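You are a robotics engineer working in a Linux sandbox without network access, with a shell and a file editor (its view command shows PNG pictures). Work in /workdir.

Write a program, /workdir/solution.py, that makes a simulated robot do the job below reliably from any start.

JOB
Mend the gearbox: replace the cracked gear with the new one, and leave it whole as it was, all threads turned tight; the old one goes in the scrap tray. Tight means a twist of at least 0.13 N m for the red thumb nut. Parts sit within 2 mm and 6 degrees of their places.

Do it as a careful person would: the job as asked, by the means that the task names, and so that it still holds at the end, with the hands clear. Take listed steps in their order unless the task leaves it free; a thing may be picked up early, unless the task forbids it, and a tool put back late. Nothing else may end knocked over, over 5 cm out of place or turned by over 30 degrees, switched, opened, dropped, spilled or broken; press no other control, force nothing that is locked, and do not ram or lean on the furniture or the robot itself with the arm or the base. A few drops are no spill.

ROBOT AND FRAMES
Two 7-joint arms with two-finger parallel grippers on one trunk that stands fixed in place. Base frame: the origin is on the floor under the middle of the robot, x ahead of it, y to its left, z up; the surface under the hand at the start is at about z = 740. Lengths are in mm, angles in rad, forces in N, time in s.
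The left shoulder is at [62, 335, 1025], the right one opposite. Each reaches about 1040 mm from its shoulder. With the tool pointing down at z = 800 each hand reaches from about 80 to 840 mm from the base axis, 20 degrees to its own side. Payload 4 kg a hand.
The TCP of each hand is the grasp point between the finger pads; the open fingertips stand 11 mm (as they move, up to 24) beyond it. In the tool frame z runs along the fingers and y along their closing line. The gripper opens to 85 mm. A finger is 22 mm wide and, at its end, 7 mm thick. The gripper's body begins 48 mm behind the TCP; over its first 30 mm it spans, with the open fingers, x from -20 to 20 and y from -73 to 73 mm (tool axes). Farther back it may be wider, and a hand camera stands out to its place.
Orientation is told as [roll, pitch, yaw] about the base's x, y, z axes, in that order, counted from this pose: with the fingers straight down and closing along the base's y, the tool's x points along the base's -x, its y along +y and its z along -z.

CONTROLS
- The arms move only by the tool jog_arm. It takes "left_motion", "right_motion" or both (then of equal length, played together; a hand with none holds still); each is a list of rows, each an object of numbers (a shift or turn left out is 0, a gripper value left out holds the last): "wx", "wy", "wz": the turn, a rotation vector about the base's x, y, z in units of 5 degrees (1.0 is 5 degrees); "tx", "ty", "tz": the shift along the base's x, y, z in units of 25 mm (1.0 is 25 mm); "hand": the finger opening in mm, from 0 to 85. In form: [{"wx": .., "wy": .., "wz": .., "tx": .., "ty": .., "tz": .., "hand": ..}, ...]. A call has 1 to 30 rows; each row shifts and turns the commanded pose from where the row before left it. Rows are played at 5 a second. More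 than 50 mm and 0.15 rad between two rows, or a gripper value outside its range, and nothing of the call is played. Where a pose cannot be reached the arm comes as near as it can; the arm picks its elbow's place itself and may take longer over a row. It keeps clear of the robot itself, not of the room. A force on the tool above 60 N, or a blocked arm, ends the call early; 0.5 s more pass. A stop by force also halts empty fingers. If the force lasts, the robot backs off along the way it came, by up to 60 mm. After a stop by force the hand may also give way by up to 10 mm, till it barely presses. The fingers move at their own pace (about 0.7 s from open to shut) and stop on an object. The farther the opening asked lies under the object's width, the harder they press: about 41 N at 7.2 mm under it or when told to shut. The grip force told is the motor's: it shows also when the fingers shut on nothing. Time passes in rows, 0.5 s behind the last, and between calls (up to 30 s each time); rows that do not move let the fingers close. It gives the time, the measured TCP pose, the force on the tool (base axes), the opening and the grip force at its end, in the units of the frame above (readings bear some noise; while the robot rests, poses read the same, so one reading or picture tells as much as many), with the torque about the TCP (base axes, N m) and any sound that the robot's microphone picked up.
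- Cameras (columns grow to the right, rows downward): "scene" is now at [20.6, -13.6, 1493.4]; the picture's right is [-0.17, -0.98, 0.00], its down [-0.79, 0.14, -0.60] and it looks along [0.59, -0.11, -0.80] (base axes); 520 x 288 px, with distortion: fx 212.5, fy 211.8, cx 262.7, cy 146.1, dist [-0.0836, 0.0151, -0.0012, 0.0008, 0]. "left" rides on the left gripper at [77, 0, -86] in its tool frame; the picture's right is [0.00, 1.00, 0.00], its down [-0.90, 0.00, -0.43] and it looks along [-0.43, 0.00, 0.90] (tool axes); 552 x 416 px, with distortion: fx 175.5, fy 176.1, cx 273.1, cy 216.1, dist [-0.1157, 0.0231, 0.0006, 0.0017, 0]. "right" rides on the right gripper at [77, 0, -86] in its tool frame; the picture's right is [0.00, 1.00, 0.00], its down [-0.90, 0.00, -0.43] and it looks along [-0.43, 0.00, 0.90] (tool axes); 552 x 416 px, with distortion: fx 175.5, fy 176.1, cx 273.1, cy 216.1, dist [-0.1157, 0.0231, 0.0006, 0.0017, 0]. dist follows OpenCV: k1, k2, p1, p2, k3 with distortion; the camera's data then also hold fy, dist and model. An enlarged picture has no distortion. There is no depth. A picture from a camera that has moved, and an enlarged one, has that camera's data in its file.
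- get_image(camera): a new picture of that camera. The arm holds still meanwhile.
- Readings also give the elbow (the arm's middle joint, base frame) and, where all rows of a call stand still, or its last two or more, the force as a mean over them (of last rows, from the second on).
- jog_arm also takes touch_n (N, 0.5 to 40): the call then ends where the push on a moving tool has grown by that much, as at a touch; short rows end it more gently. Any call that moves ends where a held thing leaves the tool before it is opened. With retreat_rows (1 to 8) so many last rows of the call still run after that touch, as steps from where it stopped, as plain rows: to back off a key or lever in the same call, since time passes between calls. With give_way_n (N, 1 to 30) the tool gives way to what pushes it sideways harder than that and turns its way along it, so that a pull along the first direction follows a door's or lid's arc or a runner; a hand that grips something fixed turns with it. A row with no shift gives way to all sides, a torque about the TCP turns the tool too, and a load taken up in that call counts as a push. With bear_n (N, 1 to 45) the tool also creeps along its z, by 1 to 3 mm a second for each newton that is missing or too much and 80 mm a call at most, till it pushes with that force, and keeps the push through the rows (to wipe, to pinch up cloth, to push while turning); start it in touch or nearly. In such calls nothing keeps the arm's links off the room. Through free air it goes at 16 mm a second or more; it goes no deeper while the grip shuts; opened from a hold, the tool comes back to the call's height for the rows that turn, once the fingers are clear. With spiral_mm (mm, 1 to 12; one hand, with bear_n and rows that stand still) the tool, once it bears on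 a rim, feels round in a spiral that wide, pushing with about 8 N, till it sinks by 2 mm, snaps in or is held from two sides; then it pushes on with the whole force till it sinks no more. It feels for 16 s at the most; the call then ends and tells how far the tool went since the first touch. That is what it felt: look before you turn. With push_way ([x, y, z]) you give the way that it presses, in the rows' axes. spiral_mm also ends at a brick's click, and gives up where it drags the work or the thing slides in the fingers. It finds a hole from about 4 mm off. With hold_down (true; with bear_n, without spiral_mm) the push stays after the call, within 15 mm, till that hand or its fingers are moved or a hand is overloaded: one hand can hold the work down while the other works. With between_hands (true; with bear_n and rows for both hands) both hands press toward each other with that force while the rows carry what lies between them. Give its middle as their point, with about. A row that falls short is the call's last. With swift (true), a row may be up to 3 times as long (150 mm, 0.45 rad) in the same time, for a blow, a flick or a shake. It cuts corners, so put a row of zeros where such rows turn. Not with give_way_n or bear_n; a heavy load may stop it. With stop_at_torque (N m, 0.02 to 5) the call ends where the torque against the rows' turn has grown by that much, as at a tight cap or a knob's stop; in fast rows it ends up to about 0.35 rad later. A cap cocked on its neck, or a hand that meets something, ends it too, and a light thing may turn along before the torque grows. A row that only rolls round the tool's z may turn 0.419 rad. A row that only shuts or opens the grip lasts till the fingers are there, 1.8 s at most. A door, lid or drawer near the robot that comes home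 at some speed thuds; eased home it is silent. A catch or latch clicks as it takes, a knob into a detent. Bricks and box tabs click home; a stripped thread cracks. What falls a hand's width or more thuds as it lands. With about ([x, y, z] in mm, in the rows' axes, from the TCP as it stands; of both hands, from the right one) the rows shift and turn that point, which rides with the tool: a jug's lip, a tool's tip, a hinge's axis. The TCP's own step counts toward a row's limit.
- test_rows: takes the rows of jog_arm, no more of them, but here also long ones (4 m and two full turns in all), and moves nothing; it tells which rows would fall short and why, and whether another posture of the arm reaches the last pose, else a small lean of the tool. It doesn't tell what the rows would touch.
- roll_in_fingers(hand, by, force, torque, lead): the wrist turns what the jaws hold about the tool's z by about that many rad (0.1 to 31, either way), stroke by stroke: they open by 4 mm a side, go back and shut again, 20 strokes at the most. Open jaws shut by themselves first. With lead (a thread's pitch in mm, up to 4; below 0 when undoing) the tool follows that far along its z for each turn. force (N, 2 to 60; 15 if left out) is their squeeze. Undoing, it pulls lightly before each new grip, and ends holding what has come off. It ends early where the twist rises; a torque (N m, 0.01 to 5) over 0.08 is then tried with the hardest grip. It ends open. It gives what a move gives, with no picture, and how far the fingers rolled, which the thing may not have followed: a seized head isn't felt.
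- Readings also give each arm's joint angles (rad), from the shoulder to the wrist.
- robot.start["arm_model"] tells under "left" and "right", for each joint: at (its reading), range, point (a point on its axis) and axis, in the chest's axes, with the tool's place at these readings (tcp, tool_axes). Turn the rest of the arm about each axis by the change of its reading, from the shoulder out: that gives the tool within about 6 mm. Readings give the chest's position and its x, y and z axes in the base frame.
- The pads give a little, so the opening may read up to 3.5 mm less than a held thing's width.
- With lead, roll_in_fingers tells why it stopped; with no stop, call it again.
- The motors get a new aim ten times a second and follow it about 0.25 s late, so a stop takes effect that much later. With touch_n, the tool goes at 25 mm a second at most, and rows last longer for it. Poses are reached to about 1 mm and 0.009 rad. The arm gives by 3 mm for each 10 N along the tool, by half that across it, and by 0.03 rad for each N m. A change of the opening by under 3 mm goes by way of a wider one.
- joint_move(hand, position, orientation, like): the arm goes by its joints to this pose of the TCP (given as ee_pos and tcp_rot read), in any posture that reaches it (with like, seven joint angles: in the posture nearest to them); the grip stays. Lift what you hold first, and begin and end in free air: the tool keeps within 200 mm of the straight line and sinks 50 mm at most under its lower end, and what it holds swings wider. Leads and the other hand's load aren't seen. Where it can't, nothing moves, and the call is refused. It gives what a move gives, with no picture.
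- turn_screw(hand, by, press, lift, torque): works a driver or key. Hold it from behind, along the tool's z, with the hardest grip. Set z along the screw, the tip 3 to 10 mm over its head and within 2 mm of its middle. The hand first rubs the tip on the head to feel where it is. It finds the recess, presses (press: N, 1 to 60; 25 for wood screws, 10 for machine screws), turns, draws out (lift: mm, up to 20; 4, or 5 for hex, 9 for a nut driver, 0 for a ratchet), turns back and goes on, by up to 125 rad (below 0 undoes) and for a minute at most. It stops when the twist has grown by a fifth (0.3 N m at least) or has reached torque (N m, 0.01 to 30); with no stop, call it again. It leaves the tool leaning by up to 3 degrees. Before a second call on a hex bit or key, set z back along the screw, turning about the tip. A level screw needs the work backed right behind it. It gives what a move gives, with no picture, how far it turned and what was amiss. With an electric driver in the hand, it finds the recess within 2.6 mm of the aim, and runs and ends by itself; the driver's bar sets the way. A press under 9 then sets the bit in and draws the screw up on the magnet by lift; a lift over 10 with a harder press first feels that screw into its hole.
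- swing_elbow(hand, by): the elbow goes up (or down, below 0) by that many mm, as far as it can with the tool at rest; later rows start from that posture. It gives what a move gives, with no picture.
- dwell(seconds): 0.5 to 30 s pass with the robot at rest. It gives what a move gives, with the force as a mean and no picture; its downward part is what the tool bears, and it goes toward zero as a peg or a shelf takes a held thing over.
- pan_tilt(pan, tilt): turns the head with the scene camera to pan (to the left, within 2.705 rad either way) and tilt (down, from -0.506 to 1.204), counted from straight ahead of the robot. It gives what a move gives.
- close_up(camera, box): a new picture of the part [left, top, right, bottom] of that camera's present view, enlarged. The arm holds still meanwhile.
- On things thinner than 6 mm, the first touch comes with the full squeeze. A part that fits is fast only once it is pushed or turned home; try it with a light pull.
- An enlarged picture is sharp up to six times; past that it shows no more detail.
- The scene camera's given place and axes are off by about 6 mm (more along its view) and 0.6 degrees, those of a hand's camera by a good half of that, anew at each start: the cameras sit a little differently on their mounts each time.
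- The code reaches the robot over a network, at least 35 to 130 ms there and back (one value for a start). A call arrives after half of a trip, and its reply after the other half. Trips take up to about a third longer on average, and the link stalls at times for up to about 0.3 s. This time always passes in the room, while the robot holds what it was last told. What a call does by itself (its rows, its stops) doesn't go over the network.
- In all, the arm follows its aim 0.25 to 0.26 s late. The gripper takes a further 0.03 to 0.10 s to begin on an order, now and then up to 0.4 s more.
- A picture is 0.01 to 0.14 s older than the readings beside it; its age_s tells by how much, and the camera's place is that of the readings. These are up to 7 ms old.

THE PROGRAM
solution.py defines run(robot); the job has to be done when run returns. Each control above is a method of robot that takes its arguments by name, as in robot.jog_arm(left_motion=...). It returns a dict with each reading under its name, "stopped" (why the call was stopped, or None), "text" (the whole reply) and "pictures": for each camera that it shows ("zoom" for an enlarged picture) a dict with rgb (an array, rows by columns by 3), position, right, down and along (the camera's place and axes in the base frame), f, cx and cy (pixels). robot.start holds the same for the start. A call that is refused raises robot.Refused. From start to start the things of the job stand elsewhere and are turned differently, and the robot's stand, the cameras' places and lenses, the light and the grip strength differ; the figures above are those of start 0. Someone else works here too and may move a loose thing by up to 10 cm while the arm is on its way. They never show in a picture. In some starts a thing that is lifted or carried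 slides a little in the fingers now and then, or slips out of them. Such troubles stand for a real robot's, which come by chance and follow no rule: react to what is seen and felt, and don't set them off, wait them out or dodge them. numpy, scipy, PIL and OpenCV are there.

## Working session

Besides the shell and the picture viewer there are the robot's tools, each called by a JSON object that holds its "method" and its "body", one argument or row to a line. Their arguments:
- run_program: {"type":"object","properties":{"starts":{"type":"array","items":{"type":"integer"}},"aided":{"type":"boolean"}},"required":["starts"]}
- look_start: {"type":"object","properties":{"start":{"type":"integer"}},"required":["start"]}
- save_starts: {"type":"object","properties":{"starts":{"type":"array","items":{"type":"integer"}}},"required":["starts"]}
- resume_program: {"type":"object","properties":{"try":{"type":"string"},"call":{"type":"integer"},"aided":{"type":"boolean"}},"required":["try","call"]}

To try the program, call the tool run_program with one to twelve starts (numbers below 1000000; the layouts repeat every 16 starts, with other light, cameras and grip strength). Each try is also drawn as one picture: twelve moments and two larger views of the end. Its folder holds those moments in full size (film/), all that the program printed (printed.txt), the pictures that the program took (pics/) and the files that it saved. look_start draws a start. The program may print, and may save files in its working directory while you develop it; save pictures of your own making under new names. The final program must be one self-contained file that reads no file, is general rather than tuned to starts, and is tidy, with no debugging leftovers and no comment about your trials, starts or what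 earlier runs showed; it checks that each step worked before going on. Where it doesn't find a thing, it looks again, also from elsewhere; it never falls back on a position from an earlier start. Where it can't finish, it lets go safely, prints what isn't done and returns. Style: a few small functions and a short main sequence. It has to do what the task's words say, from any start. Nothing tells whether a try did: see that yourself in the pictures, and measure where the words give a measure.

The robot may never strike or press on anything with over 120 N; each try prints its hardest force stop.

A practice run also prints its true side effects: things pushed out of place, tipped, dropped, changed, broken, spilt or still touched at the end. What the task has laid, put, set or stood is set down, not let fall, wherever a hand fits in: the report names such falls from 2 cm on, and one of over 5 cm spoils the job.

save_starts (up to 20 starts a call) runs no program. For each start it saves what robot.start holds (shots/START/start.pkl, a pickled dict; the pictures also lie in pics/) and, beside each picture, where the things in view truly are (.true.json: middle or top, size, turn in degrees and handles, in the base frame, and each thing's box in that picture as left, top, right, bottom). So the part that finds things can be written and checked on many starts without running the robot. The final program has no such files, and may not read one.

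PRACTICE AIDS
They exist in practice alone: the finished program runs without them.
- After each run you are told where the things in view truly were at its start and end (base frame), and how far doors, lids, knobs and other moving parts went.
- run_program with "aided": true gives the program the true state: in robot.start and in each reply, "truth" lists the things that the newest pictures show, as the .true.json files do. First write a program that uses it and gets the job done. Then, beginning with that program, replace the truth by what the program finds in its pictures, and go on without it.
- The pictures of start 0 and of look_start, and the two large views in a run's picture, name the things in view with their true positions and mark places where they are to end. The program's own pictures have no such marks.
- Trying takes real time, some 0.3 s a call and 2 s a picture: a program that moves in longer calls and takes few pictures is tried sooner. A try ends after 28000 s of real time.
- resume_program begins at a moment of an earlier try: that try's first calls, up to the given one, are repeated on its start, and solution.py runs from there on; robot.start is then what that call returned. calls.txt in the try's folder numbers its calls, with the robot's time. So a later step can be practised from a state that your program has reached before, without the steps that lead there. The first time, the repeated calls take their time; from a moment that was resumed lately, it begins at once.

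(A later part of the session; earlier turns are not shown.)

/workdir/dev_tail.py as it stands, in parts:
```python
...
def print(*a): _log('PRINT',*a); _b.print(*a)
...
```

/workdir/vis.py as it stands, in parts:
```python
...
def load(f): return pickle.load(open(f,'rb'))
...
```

```bash
cd /workdir; cat dev_tail.py; cat f.sh; for s in 0 1 2 3 4 8 11 12; do echo == $s; grep -nE "PRINT|leant|REFUSED|# choose" runs/028_start$s/log.txt | cut -c1-220 | head -40; done
```

```text
# ---- development only
import pickle as _pk, builtins as _b, sys as _sys, time as _time, traceback as _tb
_LOG=open('log.txt','w',buffering=1)
def _log(*a): _b.print(*a,file=_LOG)
def print(*a): _log('PRINT',*a); _b.print(*a)
class _Spy:
    def __init__(s,robot): s.r=robot; s.start=robot.start; s.Refused=robot.Refused; s.n=0; s.c=0; s.last=robot.start
    def __getattr__(s,name):
        def call(**k):
            f=_sys._getframe(1); st=[]
            while f and f.f_code.co_name!='_run':
                if f.f_code.co_name not in('play','attempt','run','<genexpr>'): st.append(f.f_code.co_name)
                if f.f_code.co_name in('take_off','put_on','scrap'): st[-1]=st[-1]+':'+(f.f_locals.get('part') or f.f_locals.get('gear')).name.split()[0]
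                f=f.f_back
            st='>'.join(st[::-1])
            r=getattr(s.r,name)(**k); s.c+=1
            if name in('close_up','get_image'):
                s.n+=1; fn='%03d_%s.pkl'%(s.n,st.replace('>','-').replace(':','_'))
                _pk.dump(dict(pic=list(r['pictures'].values())[0],truth=r.get('truth'),mount=_JOB[0].hand.mount,origin=_JOB[0].origin,yaw=_JOB[0].yaw,r={a:v for a,v in s.last.items() if a not in('pictures','truth','arm_model')}),open(fn,'wb'))
                _log(s.c,'PIC',fn,k.get('box'))
            elif name=='test_rows':
                _log(s.c,'TEST',r['text'][:110].replace('\n',' '))
            else:
                s.last=r; h='right'
                known=('ee_pos','tcp_rot','contact_force','mean force','moment','grip_width','finger_force','joint angles','elbow','chest','head pan','t:','joints allow')
                extra=[l[:130].replace('the force on the tool changed by as much as was asked; the commanded pose now','touch') for l in r['text'].split('\n') if not any(x in l[:32] for x in known)]
                _log(s.c,st,r['t'],r[h+'_ee_pos'],r[h+'_tcp_rot'],'F',r.get(h+'_mean force',r[h+'_contact_force']),'Mz',r[h+'_moment'][2],'w',r[h+'_grip_width'],r[h+'_finger_force'],'j7',r[h+'_joint angles'][6],'j6',r[h+'_joint angles'][5],'el',np.round(r[h+'_elbow']).astype(int).tolist(),extra or '')
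            return r
        return call
_JOB=[]
_init=Job.__init__
def _i(s,robot): _JOB.append(s); _init(s,robot)
Job.__init__=_i
def _wrap(cls,name,after):
    f=getattr(cls,name)
    def g(s,*a,**k):
        r=f(s,*a,**k); _log('  #',name,after(s,r,*a)); return r
    g.__name__=name; setattr(cls,name,g)
_wrap(Job,'find_gearbox',lambda s,r:(s.origin.round(2).tolist(),round(s.yaw,4),s.hand.mount.round(4).tolist(),s.new.place.round().tolist(),s.tray.place.round().tolist()))
_wrap(Job,'close_in',lambda s,r,p,g:(p.name,r,p.place.round(1).tolist(),round(p.angle,3),p.toppled))
_wrap(Job,'peek',lambda s,r,p:(p.name,r,p.place.round(1).tolist()))
_wrap(Job,'choose',lambda s,r,p,o:(p.name,s.local(r[0]).round().tolist(),np.round(r[1:],2).tolist(),'crowd',round(crowding(s.obstacles(p),p,*r)/60,1)))
_main=run
def _run(robot):
    try: _main(_Spy(robot))
    except Exception: _log(_tb.format_exc()); raise
    finally: _log('cpu',_time.process_time())
run=_run
f () 
{ 
    awk -v a=$2 -v b=$3 '($1+0>=a&&$1+0<=b){p=1} ($1+0>b){p=0} p' runs/$1/log.txt | grep -v "settle\|PIC\|TEST" | sed -e 's/np.float64//g' -e 's/ j7 .* el \[[^]]*\]//' -e 's/, / /g' -e "s/the commanded pose.*//" -e "s/lies on the row.*//" -e 's/_att>//' -e 's/ Mz [^ ]*//' | cut -c1-170
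}
== 0
47:  # choose ('new gear', [-148.0, 108.0, 0.0], [1.57, -0.6], 'crowd', np.float64(0.0))
49:45 _flip>tip>grasp>go 97.8 [475.2, -231.6, 893.6] [-0.005, -0.592, 1.586] F [0.1, -0.4, 0.0] Mz 0.01 w 68.0 0.1 j7 -1.087 j6 0.867 el [261, -439, 1376] ['the right upper arm leant on something, up to 42 N', 'hardest p
50:46 _flip>tip>grasp>lower>go 100.0 [478.0, -233.4, 887.2] [-0.028, -0.581, 1.602] F [-0.8, 0.8, 0.5] Mz 0.01 w 68.0 0.0 j7 -1.033 j6 0.85 el [264, -428, 1380] ['the right upper arm leant on something, up to 73 N', 'har
51:PRINT the way to the new gear is blocked
62:  # choose ('new gear', [-147.0, 109.0, 0.0], [1.59, -0.6], 'crowd', np.float64(0.0))
64:56 _flip>tip>grasp>go 115.1 [474.6, -226.9, 894.9] [-0.009, -0.585, 1.616] F [0.5, -0.1, 0.0] Mz 0.0 w 68.0 0.1 j7 -1.077 j6 0.883 el [264, -426, 1381] ['the right upper arm leant on something, up to 66 N', 'hardest p
65:PRINT the way to the new gear is blocked
75:  # choose ('new gear', [-147.0, 108.0, 0.0], [1.65, -0.6], 'crowd', np.float64(0.0))
77:65 _flip>tip>grasp>go 128.3 [477.3, -232.7, 894.1] [-0.001, -0.595, 1.663] F [-0.1, 0.6, 0.4] Mz -0.01 w 68.2 0.0 j7 -1.059 j6 0.934 el [272, -438, 1372] ['the right upper arm leant on something, up to 41 N', 'hardest
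78:66 _flip>tip>grasp>lower>go 130.5 [480.2, -234.9, 887.6] [-0.019, -0.581, 1.679] F [-0.7, -0.9, 0.0] Mz 0.02 w 68.2 0.1 j7 -1.009 j6 0.922 el [276, -427, 1369] ['the right upper arm leant on something, up to 71 N', 'h
79:PRINT the way to the new gear is blocked
89:  # choose ('new gear', [-148.0, 108.0, 0.0], [1.59, -0.6], 'crowd', np.float64(0.0))
92:76 _flip>tip>grasp>lower>go 148.0 [479.0, -233.6, 847.0] [-0.029, -0.583, 1.616] F [0.2, 0.6, -0.6] Mz 0.0 w 68.4 0.0 j7 -0.909 j6 0.784 el [294, -427, 1362] ['the right upper arm leant on something, up to 65 N', 'har
93:PRINT the way to the new gear is blocked
104:  # choose ('new gear', [-148.0, 108.0, 0.0], [1.57, -0.6], 'crowd', np.float64(0.0))
107:87 _flip>tip>grasp>lower>go 167.9 [478.6, -232.8, 818.0] [-0.031, -0.586, 1.609] F [0.5, -0.8, 0.7] Mz 0.0 w 67.9 0.0 j7 -0.819 j6 0.728 el [316, -423, 1346] ['the right upper arm leant on something, up to 68 N', 'ha
108:PRINT the way to the new gear is blocked
119:  # choose ('new gear', [-147.0, 108.0, 0.0], [1.48, -0.6], 'crowd', np.float64(0.0))
122:98 _flip>tip>grasp>lower>go 187.8 [475.4, -234.3, 804.0] [-0.026, -0.59, 1.499] F [-0.2, 0.5, -0.7] Mz 0.02 w 68.1 0.2 j7 -0.78 j6 0.621 el [317, -438, 1340] ['the right upper arm leant on something, up to 55 N', 'ha
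123:99 _flip>tip>grasp>lower>go 189.6 [475.6, -231.7, 800.4] [-0.026, -0.59, 1.508] F [-0.1, 0.4, -0.6] Mz -0.02 w 68.1 0.0 j7 -0.737 j6 0.637 el [324, -423, 1339] ['the right upper arm leant on something, up to 65 N', '
126:PRINT the fingers missed the new gear
137:  # choose ('new gear', [-147.0, 108.0, 0.0], [1.57, -0.6], 'crowd', np.float64(0.0))
140:112 _flip>tip>grasp>lower>go 211.2 [478.2, -234.9, 868.4] [-0.035, -0.585, 1.609] F [-0.2, 0.3, 0.2] Mz -0.01 w 68.1 0.0 j7 -0.96 j6 0.817 el [277, -427, 1374] ['the right upper arm leant on something, up to 66 N', '
141:PRINT the way to the new gear is blocked
152:  # choose ('new gear', [-148.0, 108.0, 0.0], [1.5, -0.6], 'crowd', np.float64(0.0))
155:123 _flip>tip>grasp>lower>go 229.6 [475.9, -234.0, 845.5] [-0.03, -0.588, 1.541] F [-0.1, 0.0, 0.5] Mz -0.02 w 67.8 0.2 j7 -0.895 j6 0.731 el [290, -426, 1365] ['the right upper arm leant on something, up to 69 N', '
156:PRINT the way to the new gear is blocked
167:  # choose ('new gear', [-148.0, 108.0, 0.0], [1.57, -0.6], 'crowd', np.float64(0.0))
169:133 _flip>tip>grasp>go 244.6 [474.6, -231.5, 892.7] [-0.011, -0.594, 1.592] F [0.1, -0.1, -0.7] Mz 0.02 w 68.1 0.0 j7 -1.077 j6 0.862 el [262, -436, 1378] ['the right upper arm leant on something, up to 46 N', 'harde
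170:134 _flip>tip>grasp>lower>go 246.9 [478.5, -235.3, 886.3] [-0.033, -0.579, 1.606] F [0.9, 0.8, -0.7] Mz 0.03 w 68.1 0.0 j7 -1.021 j6 0.848 el [264, -424, 1378] ['the right upper arm leant on something, up to 71 N', '
171:PRINT the way to the new gear is blocked
182:  # choose ('new gear', [-148.0, 108.0, 0.0], [1.64, -0.6], 'crowd', np.float64(0.0))
185:145 _flip>tip>grasp>lower>go 264.6 [479.9, -233.6, 853.1] [-0.03, -0.583, 1.67] F [-1.3, -0.2, 0.4] Mz -0.01 w 68.1 0.1 j7 -0.918 j6 0.833 el [297, -424, 1362] ['the right upper arm leant on something, up to 66 N', '
186:PRINT the way to the new gear is blocked
197:  # choose ('new gear', [-147.0, 108.0, 0.0], [1.57, -0.6], 'crowd', np.float64(0.0))
199:155 _flip>tip>grasp>go 280.4 [473.5, -226.0, 896.3] [-0.016, -0.581, 1.611] F [0.1, -0.4, -0.5] Mz -0.03 w 68.3 0.0 j7 -1.087 j6 0.866 el [257, -426, 1381] ['the right upper arm leant on something, up to 70 N', 'hard
200:PRINT the way to the new gear is blocked
210:  # choose ('new gear', [-148.0, 108.0, 0.0], [1.48, -0.6], 'crowd', np.float64(0.0))
212:164 _flip>tip>grasp>go 293.5 [472.4, -231.4, 892.2] [-0.002, -0.592, 1.484] F [0.1, 0.9, 0.2] Mz -0.02 w 68.2 0.1 j7 -1.122 j6 0.791 el [252, -437, 1386] ['the right upper arm leant on something, up to 52 N', 'hardes
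213:165 _flip>tip>grasp>lower>go 295.7 [477.0, -235.7, 885.8] [-0.033, -0.581, 1.506] F [0.3, 0.1, 0.5] Mz 0.02 w 68.2 0.0 j7 -1.058 j6 0.773 el [253, -426, 1388] ['the right upper arm leant on something, up to 77 N', 'h
== 1
39:PRINT REFUSED it found no way there; nothing moved
47:  # choose ('new gear', [-84.0, 133.0, 0.0], [1.95, -0.6], 'crowd', np.float64(0.0))
49:44 _flip>tip>grasp>go 80.9 [353.1, -162.0, 892.8] [-0.014, -0.267, 1.991] F [-0.5, 0.2, 0.0] Mz 0.02 w 68.4 0.1 j7 1.028 j6 -0.833 el [270, -480, 1354] ['the right upper arm leant on something, up to 67 N', 'hardest p
50:PRINT the way to the new gear is blocked
62:  # choose ('new gear', [-85.0, 133.0, 0.0], [1.95, -0.6], 'crowd', np.float64(0.0))
72:PRINT the fingers missed the new gear
83:  # choose ('new gear', [-82.0, 134.0, 0.0], [1.87, -0.6], 'crowd', np.float64(0.0))
86:73 _flip>tip>grasp>lower>go 154.9 [362.4, -220.6, 839.7] [-0.016, -0.571, 1.89] F [0.4, -0.5, -0.4] Mz 0.02 w 68.5 0.1 j7 -0.963 j6 0.672 el [268, -474, 1360] ['the right upper arm leant on something, up to 71 N', 'ha
87:PRINT the way to the new gear is blocked
98:  # choose ('new gear', [-82.0, 134.0, 0.0], [1.41, -0.6], 'crowd', np.float64(0.0))
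100:83 _flip>tip>grasp>go 170.2 [343.6, -214.0, 893.3] [-0.017, -0.566, 1.44] F [0.2, 2.0, -2.0] Mz 0.01 w 68.3 0.0 j7 -1.33 j6 0.475 el [157, -486, 1403] ['the right upper arm leant on something, up to 73 N', 'hardest p
101:PRINT the way to the new gear is blocked
102:84 _flip>free_hand>grip 171.6 [343.3, -215.6, 893.7] [-0.019, -0.564, 1.443] F [0.1, 0.02, -0.03] Mz -0.02 w 76.3 0.0 j7 -1.325 j6 0.48 el [157, -486, 1403] ['the right upper arm leant on something, up to 35 N', 'har
103:85 _flip>free_hand>rise>go 173.5 [343.8, -216.5, 893.7] [-0.004, -0.005, 1.431] F [0.5, 0.5, -0.1] Mz 0.0 w 76.3 0.0 j7 -2.244 j6 0.742 el [160, -333, 1432] ['the right upper arm leant on something, up to 32 N', 'har
111:  # choose ('new gear', [-82.0, 134.0, 0.0], [1.45, -0.6], 'crowd', np.float64(0.0))
113:92 _flip>tip>grasp>go 184.3 [344.4, -205.2, 890.6] [-0.016, -0.526, 1.475] F [-0.7, 0.2, 0.7] Mz 0.0 w 68.2 0.0 j7 -1.431 j6 0.475 el [167, -473, 1404] ['the right upper arm leant on something, up to 75 N', 'hardest 
114:PRINT the way to the new gear is blocked
124:  # choose ('new gear', [-82.0, 134.0, 0.0], [1.96, -0.6], 'crowd', np.float64(0.0))
126:101 _flip>tip>grasp>go 198.7 [358.9, -213.5, 893.3] [-0.007, -0.56, 2.0] F [0.3, -0.1, 0.0] Mz -0.02 w 68.4 0.0 j7 -1.115 j6 0.873 el [233, -477, 1381] ['the right upper arm leant on something, up to 74 N', 'hardest 
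127:PRINT the way to the new gear is blocked
137:  # choose ('new gear', [-82.0, 134.0, 0.0], [1.88, -0.6], 'crowd', np.float64(0.0))
139:110 _flip>tip>grasp>go 213.7 [359.4, -211.1, 895.4] [-0.016, -0.546, 1.925] F [-0.6, 0.1, -0.7] Mz 0.0 w 68.5 0.0 j7 -1.161 j6 0.815 el [222, -473, 1385] ['the right upper arm leant on something, up to 72 N', 'hardes
140:PRINT the way to the new gear is blocked
150:  # choose ('new gear', [-82.0, 134.0, 0.0], [1.96, -0.6], 'crowd', np.float64(0.0))
152:119 _flip>tip>grasp>go 228.6 [361.6, -209.2, 894.4] [-0.01, -0.537, 2.002] F [0.5, 0.5, -0.5] Mz 0.01 w 68.7 0.0 j7 -1.168 j6 0.859 el [234, -476, 1378] ['the right upper arm leant on something, up to 72 N', 'hardest
153:PRINT the way to the new gear is blocked
163:  # choose ('new gear', [-82.0, 134.0, 0.0], [1.96, -0.6], 'crowd', np.float64(0.0))
165:128 _flip>tip>grasp>go 242.9 [363.4, -206.3, 894.4] [-0.017, -0.529, 2.005] F [0.8, 0.1, -0.2] Mz 0.02 w 68.4 0.1 j7 -1.192 j6 0.848 el [235, -475, 1379] ['the right upper arm leant on something, up to 69 N', 'hardes
166:PRINT the way to the new gear is blocked
176:  # choose ('new gear', [-82.0, 134.0, 0.0], [1.46, -0.6], 'crowd', np.float64(0.0))
178:137 _flip>tip>grasp>go 256.8 [347.0, -208.6, 891.3] [-0.004, -0.525, 1.461] F [-0.1, 0.0, -0.9] Mz -0.02 w 68.5 0.1 j7 -1.45 j6 0.492 el [170, -474, 1406] ['the right upper arm leant on something, up to 20 N', 'harde
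179:PRINT the way to the new gear is blocked
189:  # choose ('new gear', [-82.0, 134.0, 0.0], [1.87, -0.6], 'crowd', np.float64(0.0))
191:146 _flip>tip>grasp>go 271.0 [356.4, -206.8, 896.6] [-0.016, -0.517, 1.897] F [-1.1, -0.4, -0.4] Mz -0.04 w 68.4 0.1 j7 -1.26 j6 0.778 el [216, -477, 1387] ['the right upper arm leant on something, up to 72 N', 'hard
192:PRINT the way to the new gear is blocked
202:  # choose ('new gear', [-82.0, 134.0, 0.0], [1.96, -0.6], 'crowd', np.float64(0.0))
204:155 _flip>tip>grasp>go 285.3 [360.1, -201.0, 893.5] [-0.011, -0.506, 2.007] F [0.0, 0.1, 0.7] Mz 0.0 w 68.4 0.1 j7 -1.272 j6 0.831 el [237, -481, 1378] ['the right upper arm leant on something, up to 68 N', 'hardest 
205:PRINT the way to the new gear is blocked
208:PRINT Stopped the way to the new gear is blocked
== 2
39:PRINT REFUSED it found no way there; nothing moved
47:  # choose ('new gear', [-241.0, 121.0, 0.0], [3.24, -0.6], 'crowd', np.float64(0.0))
49:44 _flip>tip>grasp>go 76.6 [366.3, -220.7, 898.4] [-0.017, 0.029, 2.054] F [0.5, 0.3, -0.7] Mz 0.03 w 68.7 0.0 j7 1.011 j6 -0.916 el [228, -433, 1398] ['the right upper arm leant on something, up to 72 N', 'hardest pr
50:PRINT the way to the new gear is blocked
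61:  # choose ('new gear', [-241.0, 121.0, 0.0], [3.24, -0.6], 'crowd', np.float64(0.0))
73:  # choose ('new gear', [-0.0, 140.0, 0.0], [2.1, 1.4], 'crowd', np.float64(0.0))
75:65 _flip>tip>park>set_down>carry>go 124.2 [372.6, -291.4, 889.5] [0.002, -0.611, 2.964] F [-0.4, 0.3, 0.6] Mz -0.01 w 53.8 37.4 j7 -0.447 j6 1.426 el [325, -422, 1339] ['the right upper arm leant on something, up to 5
76:66 _flip>tip>park>set_down>lower>go 126.4 [370.2, -280.5, 887.9] [0.004, -0.618, 2.695] F [-0.2, -0.2, -0.1] Mz -0.02 w 53.8 37.5 j7 -0.517 j6 1.342 el [310, -426, 1352] ['the right upper arm leant on something, up to
77:PRINT something is in the way of the new gear
79:  # choose ('new gear', [-90.0, 130.0, 0.0], [1.8, 1.4], 'crowd', np.float64(0.0))
80:68 _flip>free_hand>park>set_down>carry>go 130.9 [369.5, -273.9, 886.2] [0.014, -0.621, 2.356] F [-0.6, 0.0, 0.6] Mz 0.01 w 0.0 30.9 j7 -0.593 j6 1.229 el [286, -426, 1367] ['the right upper arm leant on something, up 
81:PRINT the new gear slipped out of the fingers
94:  # choose ('new gear', [-267.0, 129.0, 0.0], [2.72, -0.54], 'crowd', np.float64(0.0))
96:80 _flip>tip>grasp>go 148.2 [382.4, -327.5, 898.1] [0.011, -0.466, 2.731] F [-0.1, 0.0, 0.2] Mz -0.02 w 68.6 0.0 j7 -0.447 j6 1.288 el [272, -423, 1375] ['the right upper arm leant on something, up to 70 N', 'hardest 
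< truncated lines 151-209 >
...,
231:PRINT the way to the new gear is blocked
242:  # choose ('new gear', [-38.0, 109.0, 0.0], [1.24, -0.6], 'crowd', np.float64(0.0))
244:195 _flip>tip>grasp>go 336.7 [362.5, -113.4, 889.5] [-0.001, -0.583, 1.255] F [0.8, -0.8, 0.2] Mz 0.01 w 68.3 0.0 j7 -1.55 j6 0.155 el [211, -427, 1406] ['the right upper arm leant on something, up to 22 N', 'hardest
245:PRINT the way to the new gear is blocked
248:PRINT Stopped the way to the new gear is blocked
== 4
39:PRINT REFUSED it found no way there; nothing moved
47:  # choose ('new gear', [-244.0, 199.0, 0.0], [2.75, -0.6], 'crowd', np.float64(0.0))
49:44 _flip>tip>grasp>go 82.3 [289.2, -282.3, 894.9] [0.022, 0.037, 2.634] F [-0.2, 0.4, -0.2] Mz 0.02 w 68.2 0.0 j7 1.597 j6 -0.876 el [158, -478, 1406] ['the right upper arm leant on something, up to 78 N', 'hardest pr
50:PRINT the way to the new gear is blocked
61:  # choose ('new gear', [-244.0, 199.0, 0.0], [2.7, -0.6], 'crowd', np.float64(0.0))
63:54 _flip>tip>grasp>go 112.3 [313.1, -367.3, 891.3] [0.002, -0.591, 2.702] F [0.4, -0.3, -0.5] Mz 0.0 w 68.1 0.0 j7 -0.431 j6 1.307 el [250, -484, 1367] ['the right upper arm leant on something, up to 20 N', 'hardest p
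64:55 _flip>tip>grasp>lower>go 115.0 [317.4, -366.9, 864.9] [0.009, -0.569, 2.704] F [0.1, 0.1, 0.3] Mz 0.03 w 68.1 0.1 j7 -0.41 j6 1.218 el [265, -476, 1360] ['the right upper arm leant on something, up to 71 N', 'harde
65:PRINT the way to the new gear is blocked
76:  # choose ('new gear', [-244.0, 199.0, 0.0], [2.74, -0.6], 'crowd', np.float64(0.0))
78:65 _flip>tip>grasp>go 131.7 [317.4, -366.7, 897.0] [0.017, -0.56, 2.731] F [0.2, -0.1, -0.2] Mz 0.02 w 68.0 0.1 j7 -0.435 j6 1.311 el [242, -474, 1374] ['the right upper arm leant on something, up to 72 N', 'hardest p
79:PRINT the way to the new gear is blocked
89:  # choose ('new gear', [-244.0, 199.0, 0.0], [2.63, -0.6], 'crowd', np.float64(0.0))
100:PRINT the fingers missed the new gear
111:  # choose ('new gear', [-241.0, 197.0, 0.0], [2.68, -0.6], 'crowd', np.float64(0.0))
113:92 _flip>tip>grasp>go 176.9 [314.5, -352.4, 899.3] [0.02, -0.462, 2.674] F [0.7, -0.1, 0.0] Mz 0.01 w 68.0 0.1 j7 -0.559 j6 1.21 el [216, -472, 1387] ['the right upper arm leant on something, up to 78 N', 'hardest pr
114:PRINT the way to the new gear is blocked
124:  # choose ('new gear', [-241.0, 197.0, 0.0], [2.74, -0.6], 'crowd', np.float64(0.0))
126:101 _flip>tip>grasp>go 191.7 [317.7, -361.0, 899.1] [0.026, -0.52, 2.731] F [0.3, 0.7, 0.6] Mz 0.01 w 68.0 0.1 j7 -0.489 j6 1.285 el [237, -473, 1381] ['the right upper arm leant on something, up to 77 N', 'hardest p
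127:PRINT the way to the new gear is blocked
137:  # choose ('new gear', [-241.0, 197.0, 0.0], [2.65, -0.6], 'crowd', np.float64(0.0))
140:111 _flip>tip>grasp>lower>go 210.9 [318.9, -364.9, 817.3] [0.009, -0.571, 2.66] F [-0.3, -0.3, -0.1] Mz 0.02 w 67.7 0.1 j7 -0.389 j6 1.082 el [296, -476, 1339] ['the right upper arm leant on something, up to 67 N', '
141:PRINT the way to the new gear is blocked
152:  # choose ('new gear', [-241.0, 197.0, 0.0], [2.75, -0.6], 'crowd', np.float64(0.0))
154:121 _flip>tip>grasp>go 226.5 [308.4, -334.9, 898.5] [0.019, -0.349, 2.749] F [0.1, -0.1, -0.3] Mz -0.01 w 68.2 0.0 j7 -0.663 j6 1.112 el [197, -475, 1395] ['the right upper arm leant on something, up to 83 N', 'harde
155:PRINT the way to the new gear is blocked
165:  # choose ('new gear', [-241.0, 197.0, 0.0], [2.65, -0.6], 'crowd', np.float64(0.0))
167:130 _flip>tip>grasp>go 240.3 [315.2, -366.5, 892.1] [0.002, -0.581, 2.651] F [-0.3, -0.4, 0.6] Mz 0.0 w 67.8 0.1 j7 -0.45 j6 1.292 el [243, -482, 1370] ['the right upper arm leant on something, up to 33 N', 'hardest 
168:131 _flip>tip>grasp>lower>go 242.6 [316.9, -367.5, 882.9] [0.009, -0.573, 2.655] F [0.1, 0.8, -0.1] Mz 0.0 w 67.8 0.0 j7 -0.419 j6 1.26 el [250, -475, 1369] ['the right upper arm leant on something, up to 69 N', 'har
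169:PRINT the way to the new gear is blocked
180:  # choose ('new gear', [-241.0, 197.0, 0.0], [2.65, -0.6], 'crowd', np.float64(0.0))
182:141 _flip>tip>grasp>go 258.0 [315.4, -365.6, 896.1] [0.009, -0.578, 2.642] F [-0.1, 0.0, -0.5] Mz 0.04 w 68.2 0.1 j7 -0.468 j6 1.302 el [241, -489, 1370] ['the right upper arm leant on something, up to 44 N', 'hardes
183:142 _flip>tip>grasp>lower>go 260.0 [316.9, -366.8, 887.2] [0.016, -0.567, 2.646] F [0.6, -0.4, 0.1] Mz 0.04 w 68.2 0.0 j7 -0.443 j6 1.271 el [249, -474, 1370] ['the right upper arm leant on something, up to 69 N', 'h
184:PRINT the way to the new gear is blocked
195:  # choose ('new gear', [-241.0, 197.0, 0.0], [2.77, -0.6], 'crowd', np.float64(0.0))
197:152 _flip>tip>grasp>go 274.9 [308.4, -333.2, 898.4] [0.019, -0.359, 2.761] F [-0.5, 0.0, 0.2] Mz -0.03 w 68.1 0.0 j7 -0.663 j6 1.124 el [200, -473, 1395] ['the right upper arm leant on something, up to 64 N', 'hardes
198:PRINT the way to the new gear is blocked
208:  # choose ('new gear', [-241.0, 197.0, 0.0], [2.74, -0.6], 'crowd', np.float64(0.0))
210:161 _flip>tip>grasp>go 288.3 [309.8, -340.8, 898.0] [0.023, -0.377, 2.73] F [0.6, 0.5, -0.2] Mz 0.0 w 67.9 0.1 j7 -0.641 j6 1.136 el [200, -473, 1395] ['the right upper arm leant on something, up to 80 N', 'hardest p
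211:PRINT the way to the new gear is blocked
214:PRINT Stopped the way to the new gear is blocked
== 8
47:  # choose ('new gear', [-271.0, 64.0, 0.0], [2.83, -0.6], 'crowd', np.float64(0.0))
54:PRINT the fingers missed the new gear
65:  # choose ('new gear', [-273.0, 65.0, 0.0], [2.95, -0.6], 'crowd', np.float64(0.0))
75:PRINT the fingers missed the new gear
86:  # choose ('new gear', [-272.0, 68.0, 0.0], [2.83, -0.6], 'crowd', np.float64(0.0))
97:PRINT the fingers missed the new gear
108:  # choose ('new gear', [-270.0, 71.0, 0.0], [2.93, -0.6], 'crowd', np.float64(0.0))
119:PRINT the fingers missed the new gear
130:  # choose ('new gear', [-269.0, 73.0, 0.0], [2.82, -0.6], 'crowd', np.float64(0.0))
132:112 _flip>tip>grasp>go 209.8 [391.2, -374.4, 899.1] [0.005, -0.485, 2.832] F [-0.3, 1.4, 0.2] Mz 0.01 w 68.4 0.0 j7 -0.412 j6 1.386 el [279, -471, 1356] ['the right upper arm leant on something, up to 72 N', 'hardest
133:PRINT the way to the new gear is blocked
143:  # choose ('new gear', [-269.0, 73.0, 0.0], [2.75, -0.6], 'crowd', np.float64(0.0))
145:121 _flip>tip>grasp>go 223.8 [387.0, -369.7, 900.7] [0.005, -0.415, 2.759] F [1.4, -0.3, 0.0] Mz 0.01 w 68.2 0.0 j7 -0.494 j6 1.295 el [255, -474, 1366] ['the right upper arm leant on something, up to 76 N', 'hardest
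146:PRINT the way to the new gear is blocked
156:  # choose ('new gear', [-269.0, 73.0, 0.0], [2.85, -0.6], 'crowd', np.float64(0.0))
163:PRINT the fingers missed the new gear
174:  # choose ('new gear', [-269.0, 73.0, 0.0], [2.93, -0.6], 'crowd', np.float64(0.0))
185:PRINT the fingers missed the new gear
196:  # choose ('new gear', [-268.0, 76.0, 0.0], [2.75, -0.6], 'crowd', np.float64(0.0))
207:PRINT the fingers missed the new gear
218:  # choose ('new gear', [-267.0, 78.0, 0.0], [2.76, -0.6], 'crowd', np.float64(0.0))
229:PRINT the fingers missed the new gear
240:  # choose ('new gear', [-267.0, 78.0, 0.0], [2.75, -0.6], 'crowd', np.float64(0.0))
252:  # choose ('new gear', [60.0, 140.0, 0.0], [2.4, 1.4], 'crowd', np.float64(0.0))
260:PRINT TIPPED
267:  # choose ('new gear', [85.0, 175.0, 0.0], [1.57, 0.0], 'crowd', np.float64(0.0))
278:PRINT the fingers missed the new gear
287:  # choose ('new gear', [86.0, 164.0, 0.0], [1.66, -0.54], 'crowd', np.float64(0.0))
294:PRINT the new gear needs a fresh grip
297:  # choose ('new gear', [60.0, 140.0, 0.0], [2.4, 1.4], 'crowd', np.float64(0.0))
312:  # choose ('new gear', [80.0, 161.0, 0.0], [1.5, 0.0], 'crowd', np.float64(0.0))
322:  # choose ('new gear', [60.0, 140.0, 0.0], [1.5, 0.0], 'crowd', np.float64(0.0))
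329:PRINT RIGHTED
389:  # choose ('thumb nut', [135.0, 140.0, 0.0], [2.95, 0.0], 'crowd', np.float64(0.0))
452:  # choose ('thumb nut', [210.0, 100.0, 0.0], [2.94, 0.0], 'crowd', np.float64(0.0))
466:  # choose ('bar', [120.0, 210.0, 0.0], [1.57, 0.0], 'crowd', np.float64(0.0))
484:  # choose ('sleeve', [180.0, 140.0, 0.0], [1.56, 0.0], 'crowd', np.float64(0.0))
498:  # choose ('green gear', [270.0, 140.0, 0.0], [1.57, 0.0], 'crowd', np.float64(0.0))
512:  # choose ('green gear', [269.0, 140.0, 0.0], [1.57, -0.6], 'crowd', np.float64(0.0))
519:PRINT the fingers missed the green gear
== 11
47:  # choose ('new gear', [-16.0, 161.0, 0.0], [1.78, -0.6], 'crowd', np.float64(0.0))
50:46 _flip>tip>grasp>lower>go 95.8 [279.2, -104.1, 857.1] [-0.021, -0.586, 1.799] F [-0.4, -0.1, 0.2] Mz 0.02 w 68.4 0.1 j7 -1.143 j6 0.29 el [260, -431, 1382] ['the right upper arm leant on something, up to 71 N', 'har
51:PRINT the way to the new gear is blocked
62:  # choose ('new gear', [-16.0, 161.0, 0.0], [1.87, -0.6], 'crowd', np.float64(0.0))
66:58 _flip>tip>grasp>lower>go 117.3 [274.8, -86.5, 765.8] [0.0, -0.604, 1.868] F [0.7, -1.0, 0.0] Mz -0.03 w 68.4 0.0 j7 -0.993 j6 -0.014 el [385, -433, 1270] ['the right upper arm leant on something, up to 10 N', 'hard
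74:  # choose ('new gear', [0.0, 140.0, 0.0], [2.1, 1.4], 'crowd', np.float64(0.0))
82:PRINT TIPPED
89:  # choose ('new gear', [33.0, 155.0, 0.0], [1.48, 0.0], 'crowd', np.float64(0.0))
100:PRINT the fingers missed the new gear
107:  # choose ('new gear', [33.0, 156.0, 0.0], [1.78, -0.6], 'crowd', np.float64(0.0))
114:PRINT the new gear needs a fresh grip
116:  # choose ('new gear', [0.0, 140.0, 0.0], [2.1, 1.4], 'crowd', np.float64(0.0))
131:  # choose ('new gear', [24.0, 149.0, 0.0], [1.5, 0.0], 'crowd', np.float64(0.0))
139:  # choose ('new gear', [0.0, 140.0, 0.0], [1.5, 0.0], 'crowd', np.float64(0.0))
146:PRINT RIGHTED
202:  # choose ('thumb nut', [75.0, 140.0, 0.0], [2.95, 0.0], 'crowd', np.float64(0.0))
268:  # choose ('thumb nut', [150.0, 140.0, 0.0], [2.94, 0.0], 'crowd', np.float64(0.0))
286:  # choose ('bar', [165.0, 90.0, 0.0], [1.57, 0.0], 'crowd', np.float64(0.0))
301:  # choose ('sleeve', [210.0, 140.0, 0.0], [1.57, 0.0], 'crowd', np.float64(0.0))
319:  # choose ('green gear', [-75.0, 90.0, 0.0], [1.57, 0.0], 'crowd', np.float64(0.0))
333:  # choose ('green gear', [-74.0, 91.0, 0.0], [1.48, -0.6], 'crowd', np.float64(0.0))
340:PRINT the fingers missed the green gear
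351:  # choose ('green gear', [-74.0, 91.0, 0.0], [1.4, -0.48], 'crowd', np.float64(0.0))
362:PRINT the fingers missed the green gear
373:  # choose ('green gear', [-74.0, 92.0, 0.0], [1.45, -0.6], 'crowd', np.float64(0.0))
384:PRINT the fingers missed the green gear
404:  # choose ('green gear', [-91.0, 188.0, 0.0], [2.06, -0.6], 'crowd', np.float64(0.0))
407:365 _flip>tip>grasp>lower>go 722.8 [264.3, -178.2, 856.1] [-0.012, -0.571, 2.075] F [-0.3, -0.4, -0.3] Mz 0.01 w 68.0 0.1 j7 -0.824 j6 0.628 el [236, -426, 1396] ['the right upper arm leant on something, up to 68 N',
408:PRINT the way to the green gear is blocked
419:  # choose ('green gear', [-91.0, 188.0, 0.0], [2.06, -0.6], 'crowd', np.float64(0.0))
421:375 _flip>tip>grasp>go 737.9 [256.5, -157.5, 890.7] [-0.003, -0.501, 2.089] F [0.3, -0.9, -0.5] Mz -0.05 w 68.1 0.0 j7 -1.176 j6 0.679 el [196, -429, 1408] ['the right upper arm leant on something, up to 68 N', 'hard
422:PRINT the way to the green gear is blocked
432:  # choose ('green gear', [-91.0, 188.0, 0.0], [2.09, -0.6], 'crowd', np.float64(0.0))
434:384 _flip>tip>grasp>go 751.6 [257.0, -155.2, 889.8] [-0.011, -0.445, 2.117] F [-0.6, -0.1, 0.5] Mz 0.02 w 67.7 0.1 j7 -1.335 j6 0.654 el [199, -431, 1408] ['the right upper arm leant on something, up to 72 N', 'harde
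435:PRINT the way to the green gear is blocked
445:  # choose ('green gear', [-90.0, 188.0, 0.0], [1.99, -0.6], 'crowd', np.float64(0.0))
447:393 _flip>tip>grasp>go 765.3 [252.7, -156.0, 890.6] [-0.004, -0.461, 2.016] F [0.7, 0.4, 0.6] Mz -0.03 w 67.8 0.1 j7 -1.314 j6 0.62 el [185, -428, 1416] ['the right upper arm leant on something, up to 85 N', 'hardest
448:PRINT the way to the green gear is blocked
458:  # choose ('green gear', [-91.0, 188.0, 0.0], [2.06, -0.6], 'crowd', np.float64(0.0))
460:402 _flip>tip>grasp>go 778.3 [253.5, -152.1, 894.0] [-0.002, -0.442, 2.089] F [-0.4, -0.3, -0.6] Mz 0.01 w 68.1 0.0 j7 -1.372 j6 0.658 el [192, -427, 1413] ['the right upper arm leant on something, up to 63 N', 'hard
== 12
47:  # choose ('new gear', [-260.0, 93.0, 0.0], [2.72, -0.6], 'crowd', np.float64(0.0))
58:PRINT the fingers missed the new gear
69:  # choose ('new gear', [-259.0, 94.0, 0.0], [2.84, -0.6], 'crowd', np.float64(0.0))
80:PRINT the fingers missed the new gear
91:  # choose ('new gear', [-258.0, 97.0, 0.0], [2.86, -0.6], 'crowd', np.float64(0.0))
98:PRINT the fingers missed the new gear
109:  # choose ('new gear', [-258.0, 100.0, 0.0], [2.75, -0.6], 'crowd', np.float64(0.0))
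116:PRINT the fingers missed the new gear
129:  # choose ('new gear', [-270.0, 104.0, 0.0], [2.76, -0.6], 'crowd', np.float64(0.0))
140:PRINT the fingers missed the new gear
151:  # choose ('new gear', [-270.0, 103.0, 0.0], [2.75, -0.6], 'crowd', np.float64(0.0))
162:PRINT the fingers missed the new gear
173:  # choose ('new gear', [-268.0, 101.0, 0.0], [2.84, -0.6], 'crowd', np.float64(0.0))
184:PRINT the fingers missed the new gear
195:  # choose ('new gear', [-269.0, 96.0, 0.0], [2.84, -0.6], 'crowd', np.float64(0.0))
202:PRINT the fingers missed the new gear
213:  # choose ('new gear', [-269.0, 96.0, 0.0], [2.76, -0.6], 'crowd', np.float64(0.0))
223:PRINT the fingers missed the new gear
234:  # choose ('new gear', [-268.0, 98.0, 0.0], [2.93, -0.6], 'crowd', np.float64(0.0))
245:PRINT the fingers missed the new gear
256:  # choose ('new gear', [-268.0, 97.0, 0.0], [2.82, -0.6], 'crowd', np.float64(0.0))
268:  # choose ('new gear', [90.0, 140.0, 0.0], [2.7, 1.4], 'crowd', np.float64(0.0))
276:PRINT TIPPED
283:  # choose ('new gear', [105.0, 170.0, 0.0], [1.65, 0.0], 'crowd', np.float64(0.0))
294:PRINT the fingers missed the new gear
301:  # choose ('new gear', [105.0, 170.0, 0.0], [0.79, -0.6], 'crowd', np.float64(0.0))
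312:PRINT the new gear needs a fresh grip
314:  # choose ('new gear', [90.0, 140.0, 0.0], [2.7, 1.4], 'crowd', np.float64(0.0))
331:  # choose ('new gear', [98.0, 154.0, 0.0], [1.48, 0.0], 'crowd', np.float64(0.0))
343:  # choose ('new gear', [90.0, 140.0, 0.0], [1.48, 0.0], 'crowd', np.float64(0.0))
350:PRINT RIGHTED
407:  # choose ('thumb nut', [-210.0, 100.0, 0.0], [2.95, 0.0], 'crowd', np.float64(0.0))
470:  # choose ('thumb nut', [180.0, 120.0, 0.0], [2.95, 0.0], 'crowd', np.float64(0.0))
485:  # choose ('bar', [135.0, 210.0, 0.0], [1.57, 0.0], 'crowd', np.float64(0.0))
499:  # choose ('sleeve', [-165.0, 130.0, 0.0], [1.56, 0.0], 'crowd', np.float64(0.0))
514:  # choose ('green gear', [-285.0, 90.0, 0.0], [1.57, 0.0], 'crowd', np.float64(0.0))
528:  # choose ('green gear', [-285.0, 91.0, 0.0], [2.93, -0.6], 'crowd', np.float64(0.0))
535:PRINT the fingers missed the green gear
546:  # choose ('green gear', [-285.0, 91.0, 0.0], [2.95, -0.6], 'crowd', np.float64(0.0))
553:PRINT the fingers missed the green gear
```

```bash
cd /workdir; grep -l leant runs/02[0-7]*/log.txt; cat > t21.py <<'E'
import re,glob,numpy as np,sys
from scipy.spatial.transform import Rotation as R
rows=[]
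for f in sorted(glob.glob('runs/02[0-8]*/log.txt')):
    last=None
    for l in open(f):
        m=re.match(r'(\d+) (\S+) ([\d.]+) (\[[^]]*\]) (\[[^]]*\]) .* el (\[[^]]*\])',l)
        if not m or 'calibrate' in m[2] or 'posture' in m[2]: continue
        p,r,e=map(eval,(m[4],m[5],m[6])); rot=R.from_euler('xyz',r); a=rot.apply([0,0,1])
        y,le,_=rot.as_euler('ZYX')
        j6=re.search(r'j6 (\S+)',l)
        if le<-0.25 and 'grip' in m[2].split('>')[-1] and 'free' not in m[2]:
            w=np.array(p)+309*a
            rows.append((e[1],f[5:-8],m[1],np.round(p[:2]).tolist(),round(y,2),round(le,2),w.round()[:2].tolist(),e,j6 and j6[1]))
for r in sorted(rows):
    if not r[1].startswith('028'): print(*r)
E
python3 t21.py | sed 's/np.float64//g' | head -70; python3 -c "
import pickle,glob
d=pickle.load(open(sorted(glob.glob('shots/*/start.pkl'))[0],'rb'))
print([j['range'] for j in d['arm_model']['right']['joints']] if 'joints' in d['arm_model']['right'] else d['arm_model']['right'])"
```

```text
runs/022_start11/log.txt
runs/026_start3/log.txt
-375 024_start0 195 [444.0, -147.0] 1.78 -0.43 [472.0, -272.0] [356, -375, 1323] None
-372 024_start0 175 [442.0, -143.0] 1.57 -0.41 [444.0, -267.0] [345, -372, 1330] None
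-359 024_start0 124 [446.0, -146.0] 1.81 -0.42 [476.0, -268.0] [354, -359, 1326] None
-349 024_start0 106 [443.0, -142.0] 1.57 -0.43 [444.0, -270.0] [343, -349, 1336] None
-334 024_start4 174 [344.0, -74.0] 1.57 -0.42 [344.0, -200.0] [342, -334, 1333] None
-330 024_start4 107 [345.0, -73.0] 1.57 -0.42 [344.0, -199.0] [342, -330, 1334] None
-326 024_start4 196 [353.0, -76.0] 2.04 -0.42 [408.0, -189.0] [354, -326, 1329] None
-314 024_start4 467 [314.0, -62.0] 2.04 -0.42 [372.0, -175.0] [347, -314, 1334] None
-308 024_start7 208 [348.0, -40.0] 2.19 -0.42 [423.0, -142.0] [365, -308, 1318] None
-300 024_start7 186 [343.0, -37.0] 1.58 -0.43 [343.0, -165.0] [340, -300, 1336] None
-298 022_start0 248 [486.0, -70.0] 1.45 -0.36 [472.0, -178.0] [354, -298, 1323] None
-295 024_start4 125 [349.0, -76.0] 2.1 -0.42 [412.0, -186.0] [340, -295, 1338] None
-273 024_start7 108 [343.0, -36.0] 1.57 -0.42 [342.0, -163.0] [328, -273, 1343] None
-261 024_start11 208 [293.0, -9.0] 1.56 -0.42 [292.0, -136.0] [333, -261, 1333] None
-253 024_start4 396 [350.0, -44.0] 2.16 -0.42 [420.0, -150.0] [334, -253, 1335] None
-248 022_start0 254 [393.0, -7.0] 1.58 -0.36 [392.0, -116.0] [332, -248, 1336] None
-246 022_start11 611 [299.0, 45.0] 3.08 -0.3 [390.0, 39.0] [436, -246, 1186] None
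-241 024_start7 129 [350.0, -39.0] 2.12 -0.42 [414.0, -146.0] [328, -241, 1337] None
-240 026_start9 301 [354.0, -61.0] 0.79 -0.41 [267.0, -150.0] [314, -240, 1348] None
-232 024_start0 447 [451.0, 8.0] 2.36 -0.3 [516.0, -57.0] [376, -232, 1284] None
-232 024_start11 230 [301.0, -8.0] 2.36 -0.3 [366.0, -71.0] [332, -232, 1330] None
-229 024_start11 400 [292.0, 38.0] 1.57 -0.42 [293.0, -87.0] [331, -229, 1330] None
-226 026_start5 334 [445.0, 16.0] 2.36 -0.48 [546.0, -86.0] [381, -226, 1275] None
-225 024_start0 357 [449.0, 8.0] 2.36 -0.3 [514.0, -56.0] [373, -225, 1287] None
-225 024_start11 519 [300.0, -7.0] 2.36 -0.29 [364.0, -70.0] [325, -225, 1335] None
-223 022_start11 626 [254.0, 94.0] 2.98 -0.42 [379.0, 74.0] [452, -223, 1126] None
-222 024_start4 448 [355.0, 46.0] 1.57 -0.42 [356.0, -80.0] [328, -222, 1325] None
-219 026_start3 285 [376.0, -127.0] 0.29 -0.42 [255.0, -162.0] [292, -219, 1358] None
-216 024_start11 132 [299.0, -6.0] 2.4 -0.3 [366.0, -69.0] [317, -216, 1336] None
-216 024_start11 421 [299.0, -6.0] 2.36 -0.3 [364.0, -70.0] [313, -216, 1344] None
-212 024_start11 494 [293.0, 37.0] 1.57 -0.42 [293.0, -90.0] [318, -212, 1337] None
-206 024_start4 376 [354.0, 47.0] 1.57 -0.42 [354.0, -79.0] [317, -206, 1336] None
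-204 024_start11 252 [293.0, 52.0] 1.57 -0.42 [294.0, -74.0] [311, -204, 1338] None
-203 024_start11 154 [293.0, 50.0] 1.5 -0.42 [285.0, -77.0] [311, -203, 1335] None
-195 024_start0 425 [454.0, 98.0] 1.57 -0.42 [455.0, -28.0] [351, -195, 1297] None
-190 024_start0 468 [454.0, 97.0] 1.57 -0.42 [455.0, -29.0] [350, -190, 1300] None
-188 026_start8 244 [360.0, -17.0] 1.58 -0.36 [361.0, -126.0] [281, -188, 1355] None
-185 024_start0 335 [454.0, 98.0] 1.57 -0.41 [453.0, -26.0] [345, -185, 1299] None
-182 026_start8 250 [345.0, 3.0] 1.58 -0.36 [345.0, -106.0] [275, -182, 1355] None
-179 024_start11 110 [294.0, -8.0] 1.57 -0.42 [294.0, -133.0] [263, -179, 1360] None
-178 024_start0 375 [453.0, 98.0] 1.49 -0.41 [441.0, -26.0] [334, -178, 1305] None
-174 023_start1 762 [375.0, -222.0] 2.53 -0.41 [476.0, -294.0] [333, -174, 1303] None
-171 024_start11 443 [293.0, 82.0] 1.49 -0.42 [286.0, -44.0] [290, -171, 1338] None
-168 024_start11 541 [293.0, 82.0] 1.51 -0.42 [284.0, -42.0] [284, -168, 1342] None
-168 024_start7 351 [352.0, 98.0] 1.57 -0.43 [351.0, -29.0] [297, -168, 1329] None
-168 024_start7 393 [351.0, 98.0] 1.51 -0.42 [344.0, -29.0] [302, -168, 1330] None
-131 026_start3 662 [442.0, -107.0] -0.04 -0.47 [300.0, -102.0] [191, -131, 1374] None
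-123 026_start3 308 [327.0, -40.0] 0.28 -0.42 [207.0, -76.0] [208, -123, 1362] None
-84 026_start3 691 [414.0, -70.0] 0.55 -0.42 [306.0, -136.0] [195, -84, 1339] None
74 023_start11 585 [371.0, 14.0] 0.23 -0.43 [246.0, -17.0] [-47, 74, 980] None
78 022_start11 334 [394.0, 57.0] 0.41 -0.42 [279.0, 5.0] [-26, 78, 1074] None
{'at': [0.50283, 0.43441, 0.90129, 1.5029, -0.34366, 1.36939, -2.7194], 'range': [[-3.05433, 3.05433], [-2.19911, 2.19911], [-3.05433, 3.05433], [0.03491, 2.53073], [-3.05433, 3.05433], [-2.04204, 2.04204], [-3.05433, 3.05433]], 'point': [[60.0, -330.0, -128.4], [62.6, -334.7, 0.0], [143.2, -297.6, 190.8], [222.9, -249.3, 379.6], [411.3, -327.3, 336.0], [506.1, -369.6, 314.9], [506.4, -369.5, 147.5]], 'axis': [[0.0, 0.0, 1.0], [-0.4818, 0.8763, 0.0], [-0.3688, -0.2028, -0.9071], [0.3243, 0.8865, -0.33], [-0.8941, 0.4012, 0.1989], [0.4094, 0.9124, 0.0002], [-0.0012, 0.0003, 1.0]], 'slides': [False, False, False, False, False, False, False], 'tcp': [506.6, -369.6, 5.4], 'tool_axes': [[-1.0, -0.0004, -0.0012], [-0.0004, 1.0, -0.0003], [0.0012, -0.0003, -1.0]]}
```

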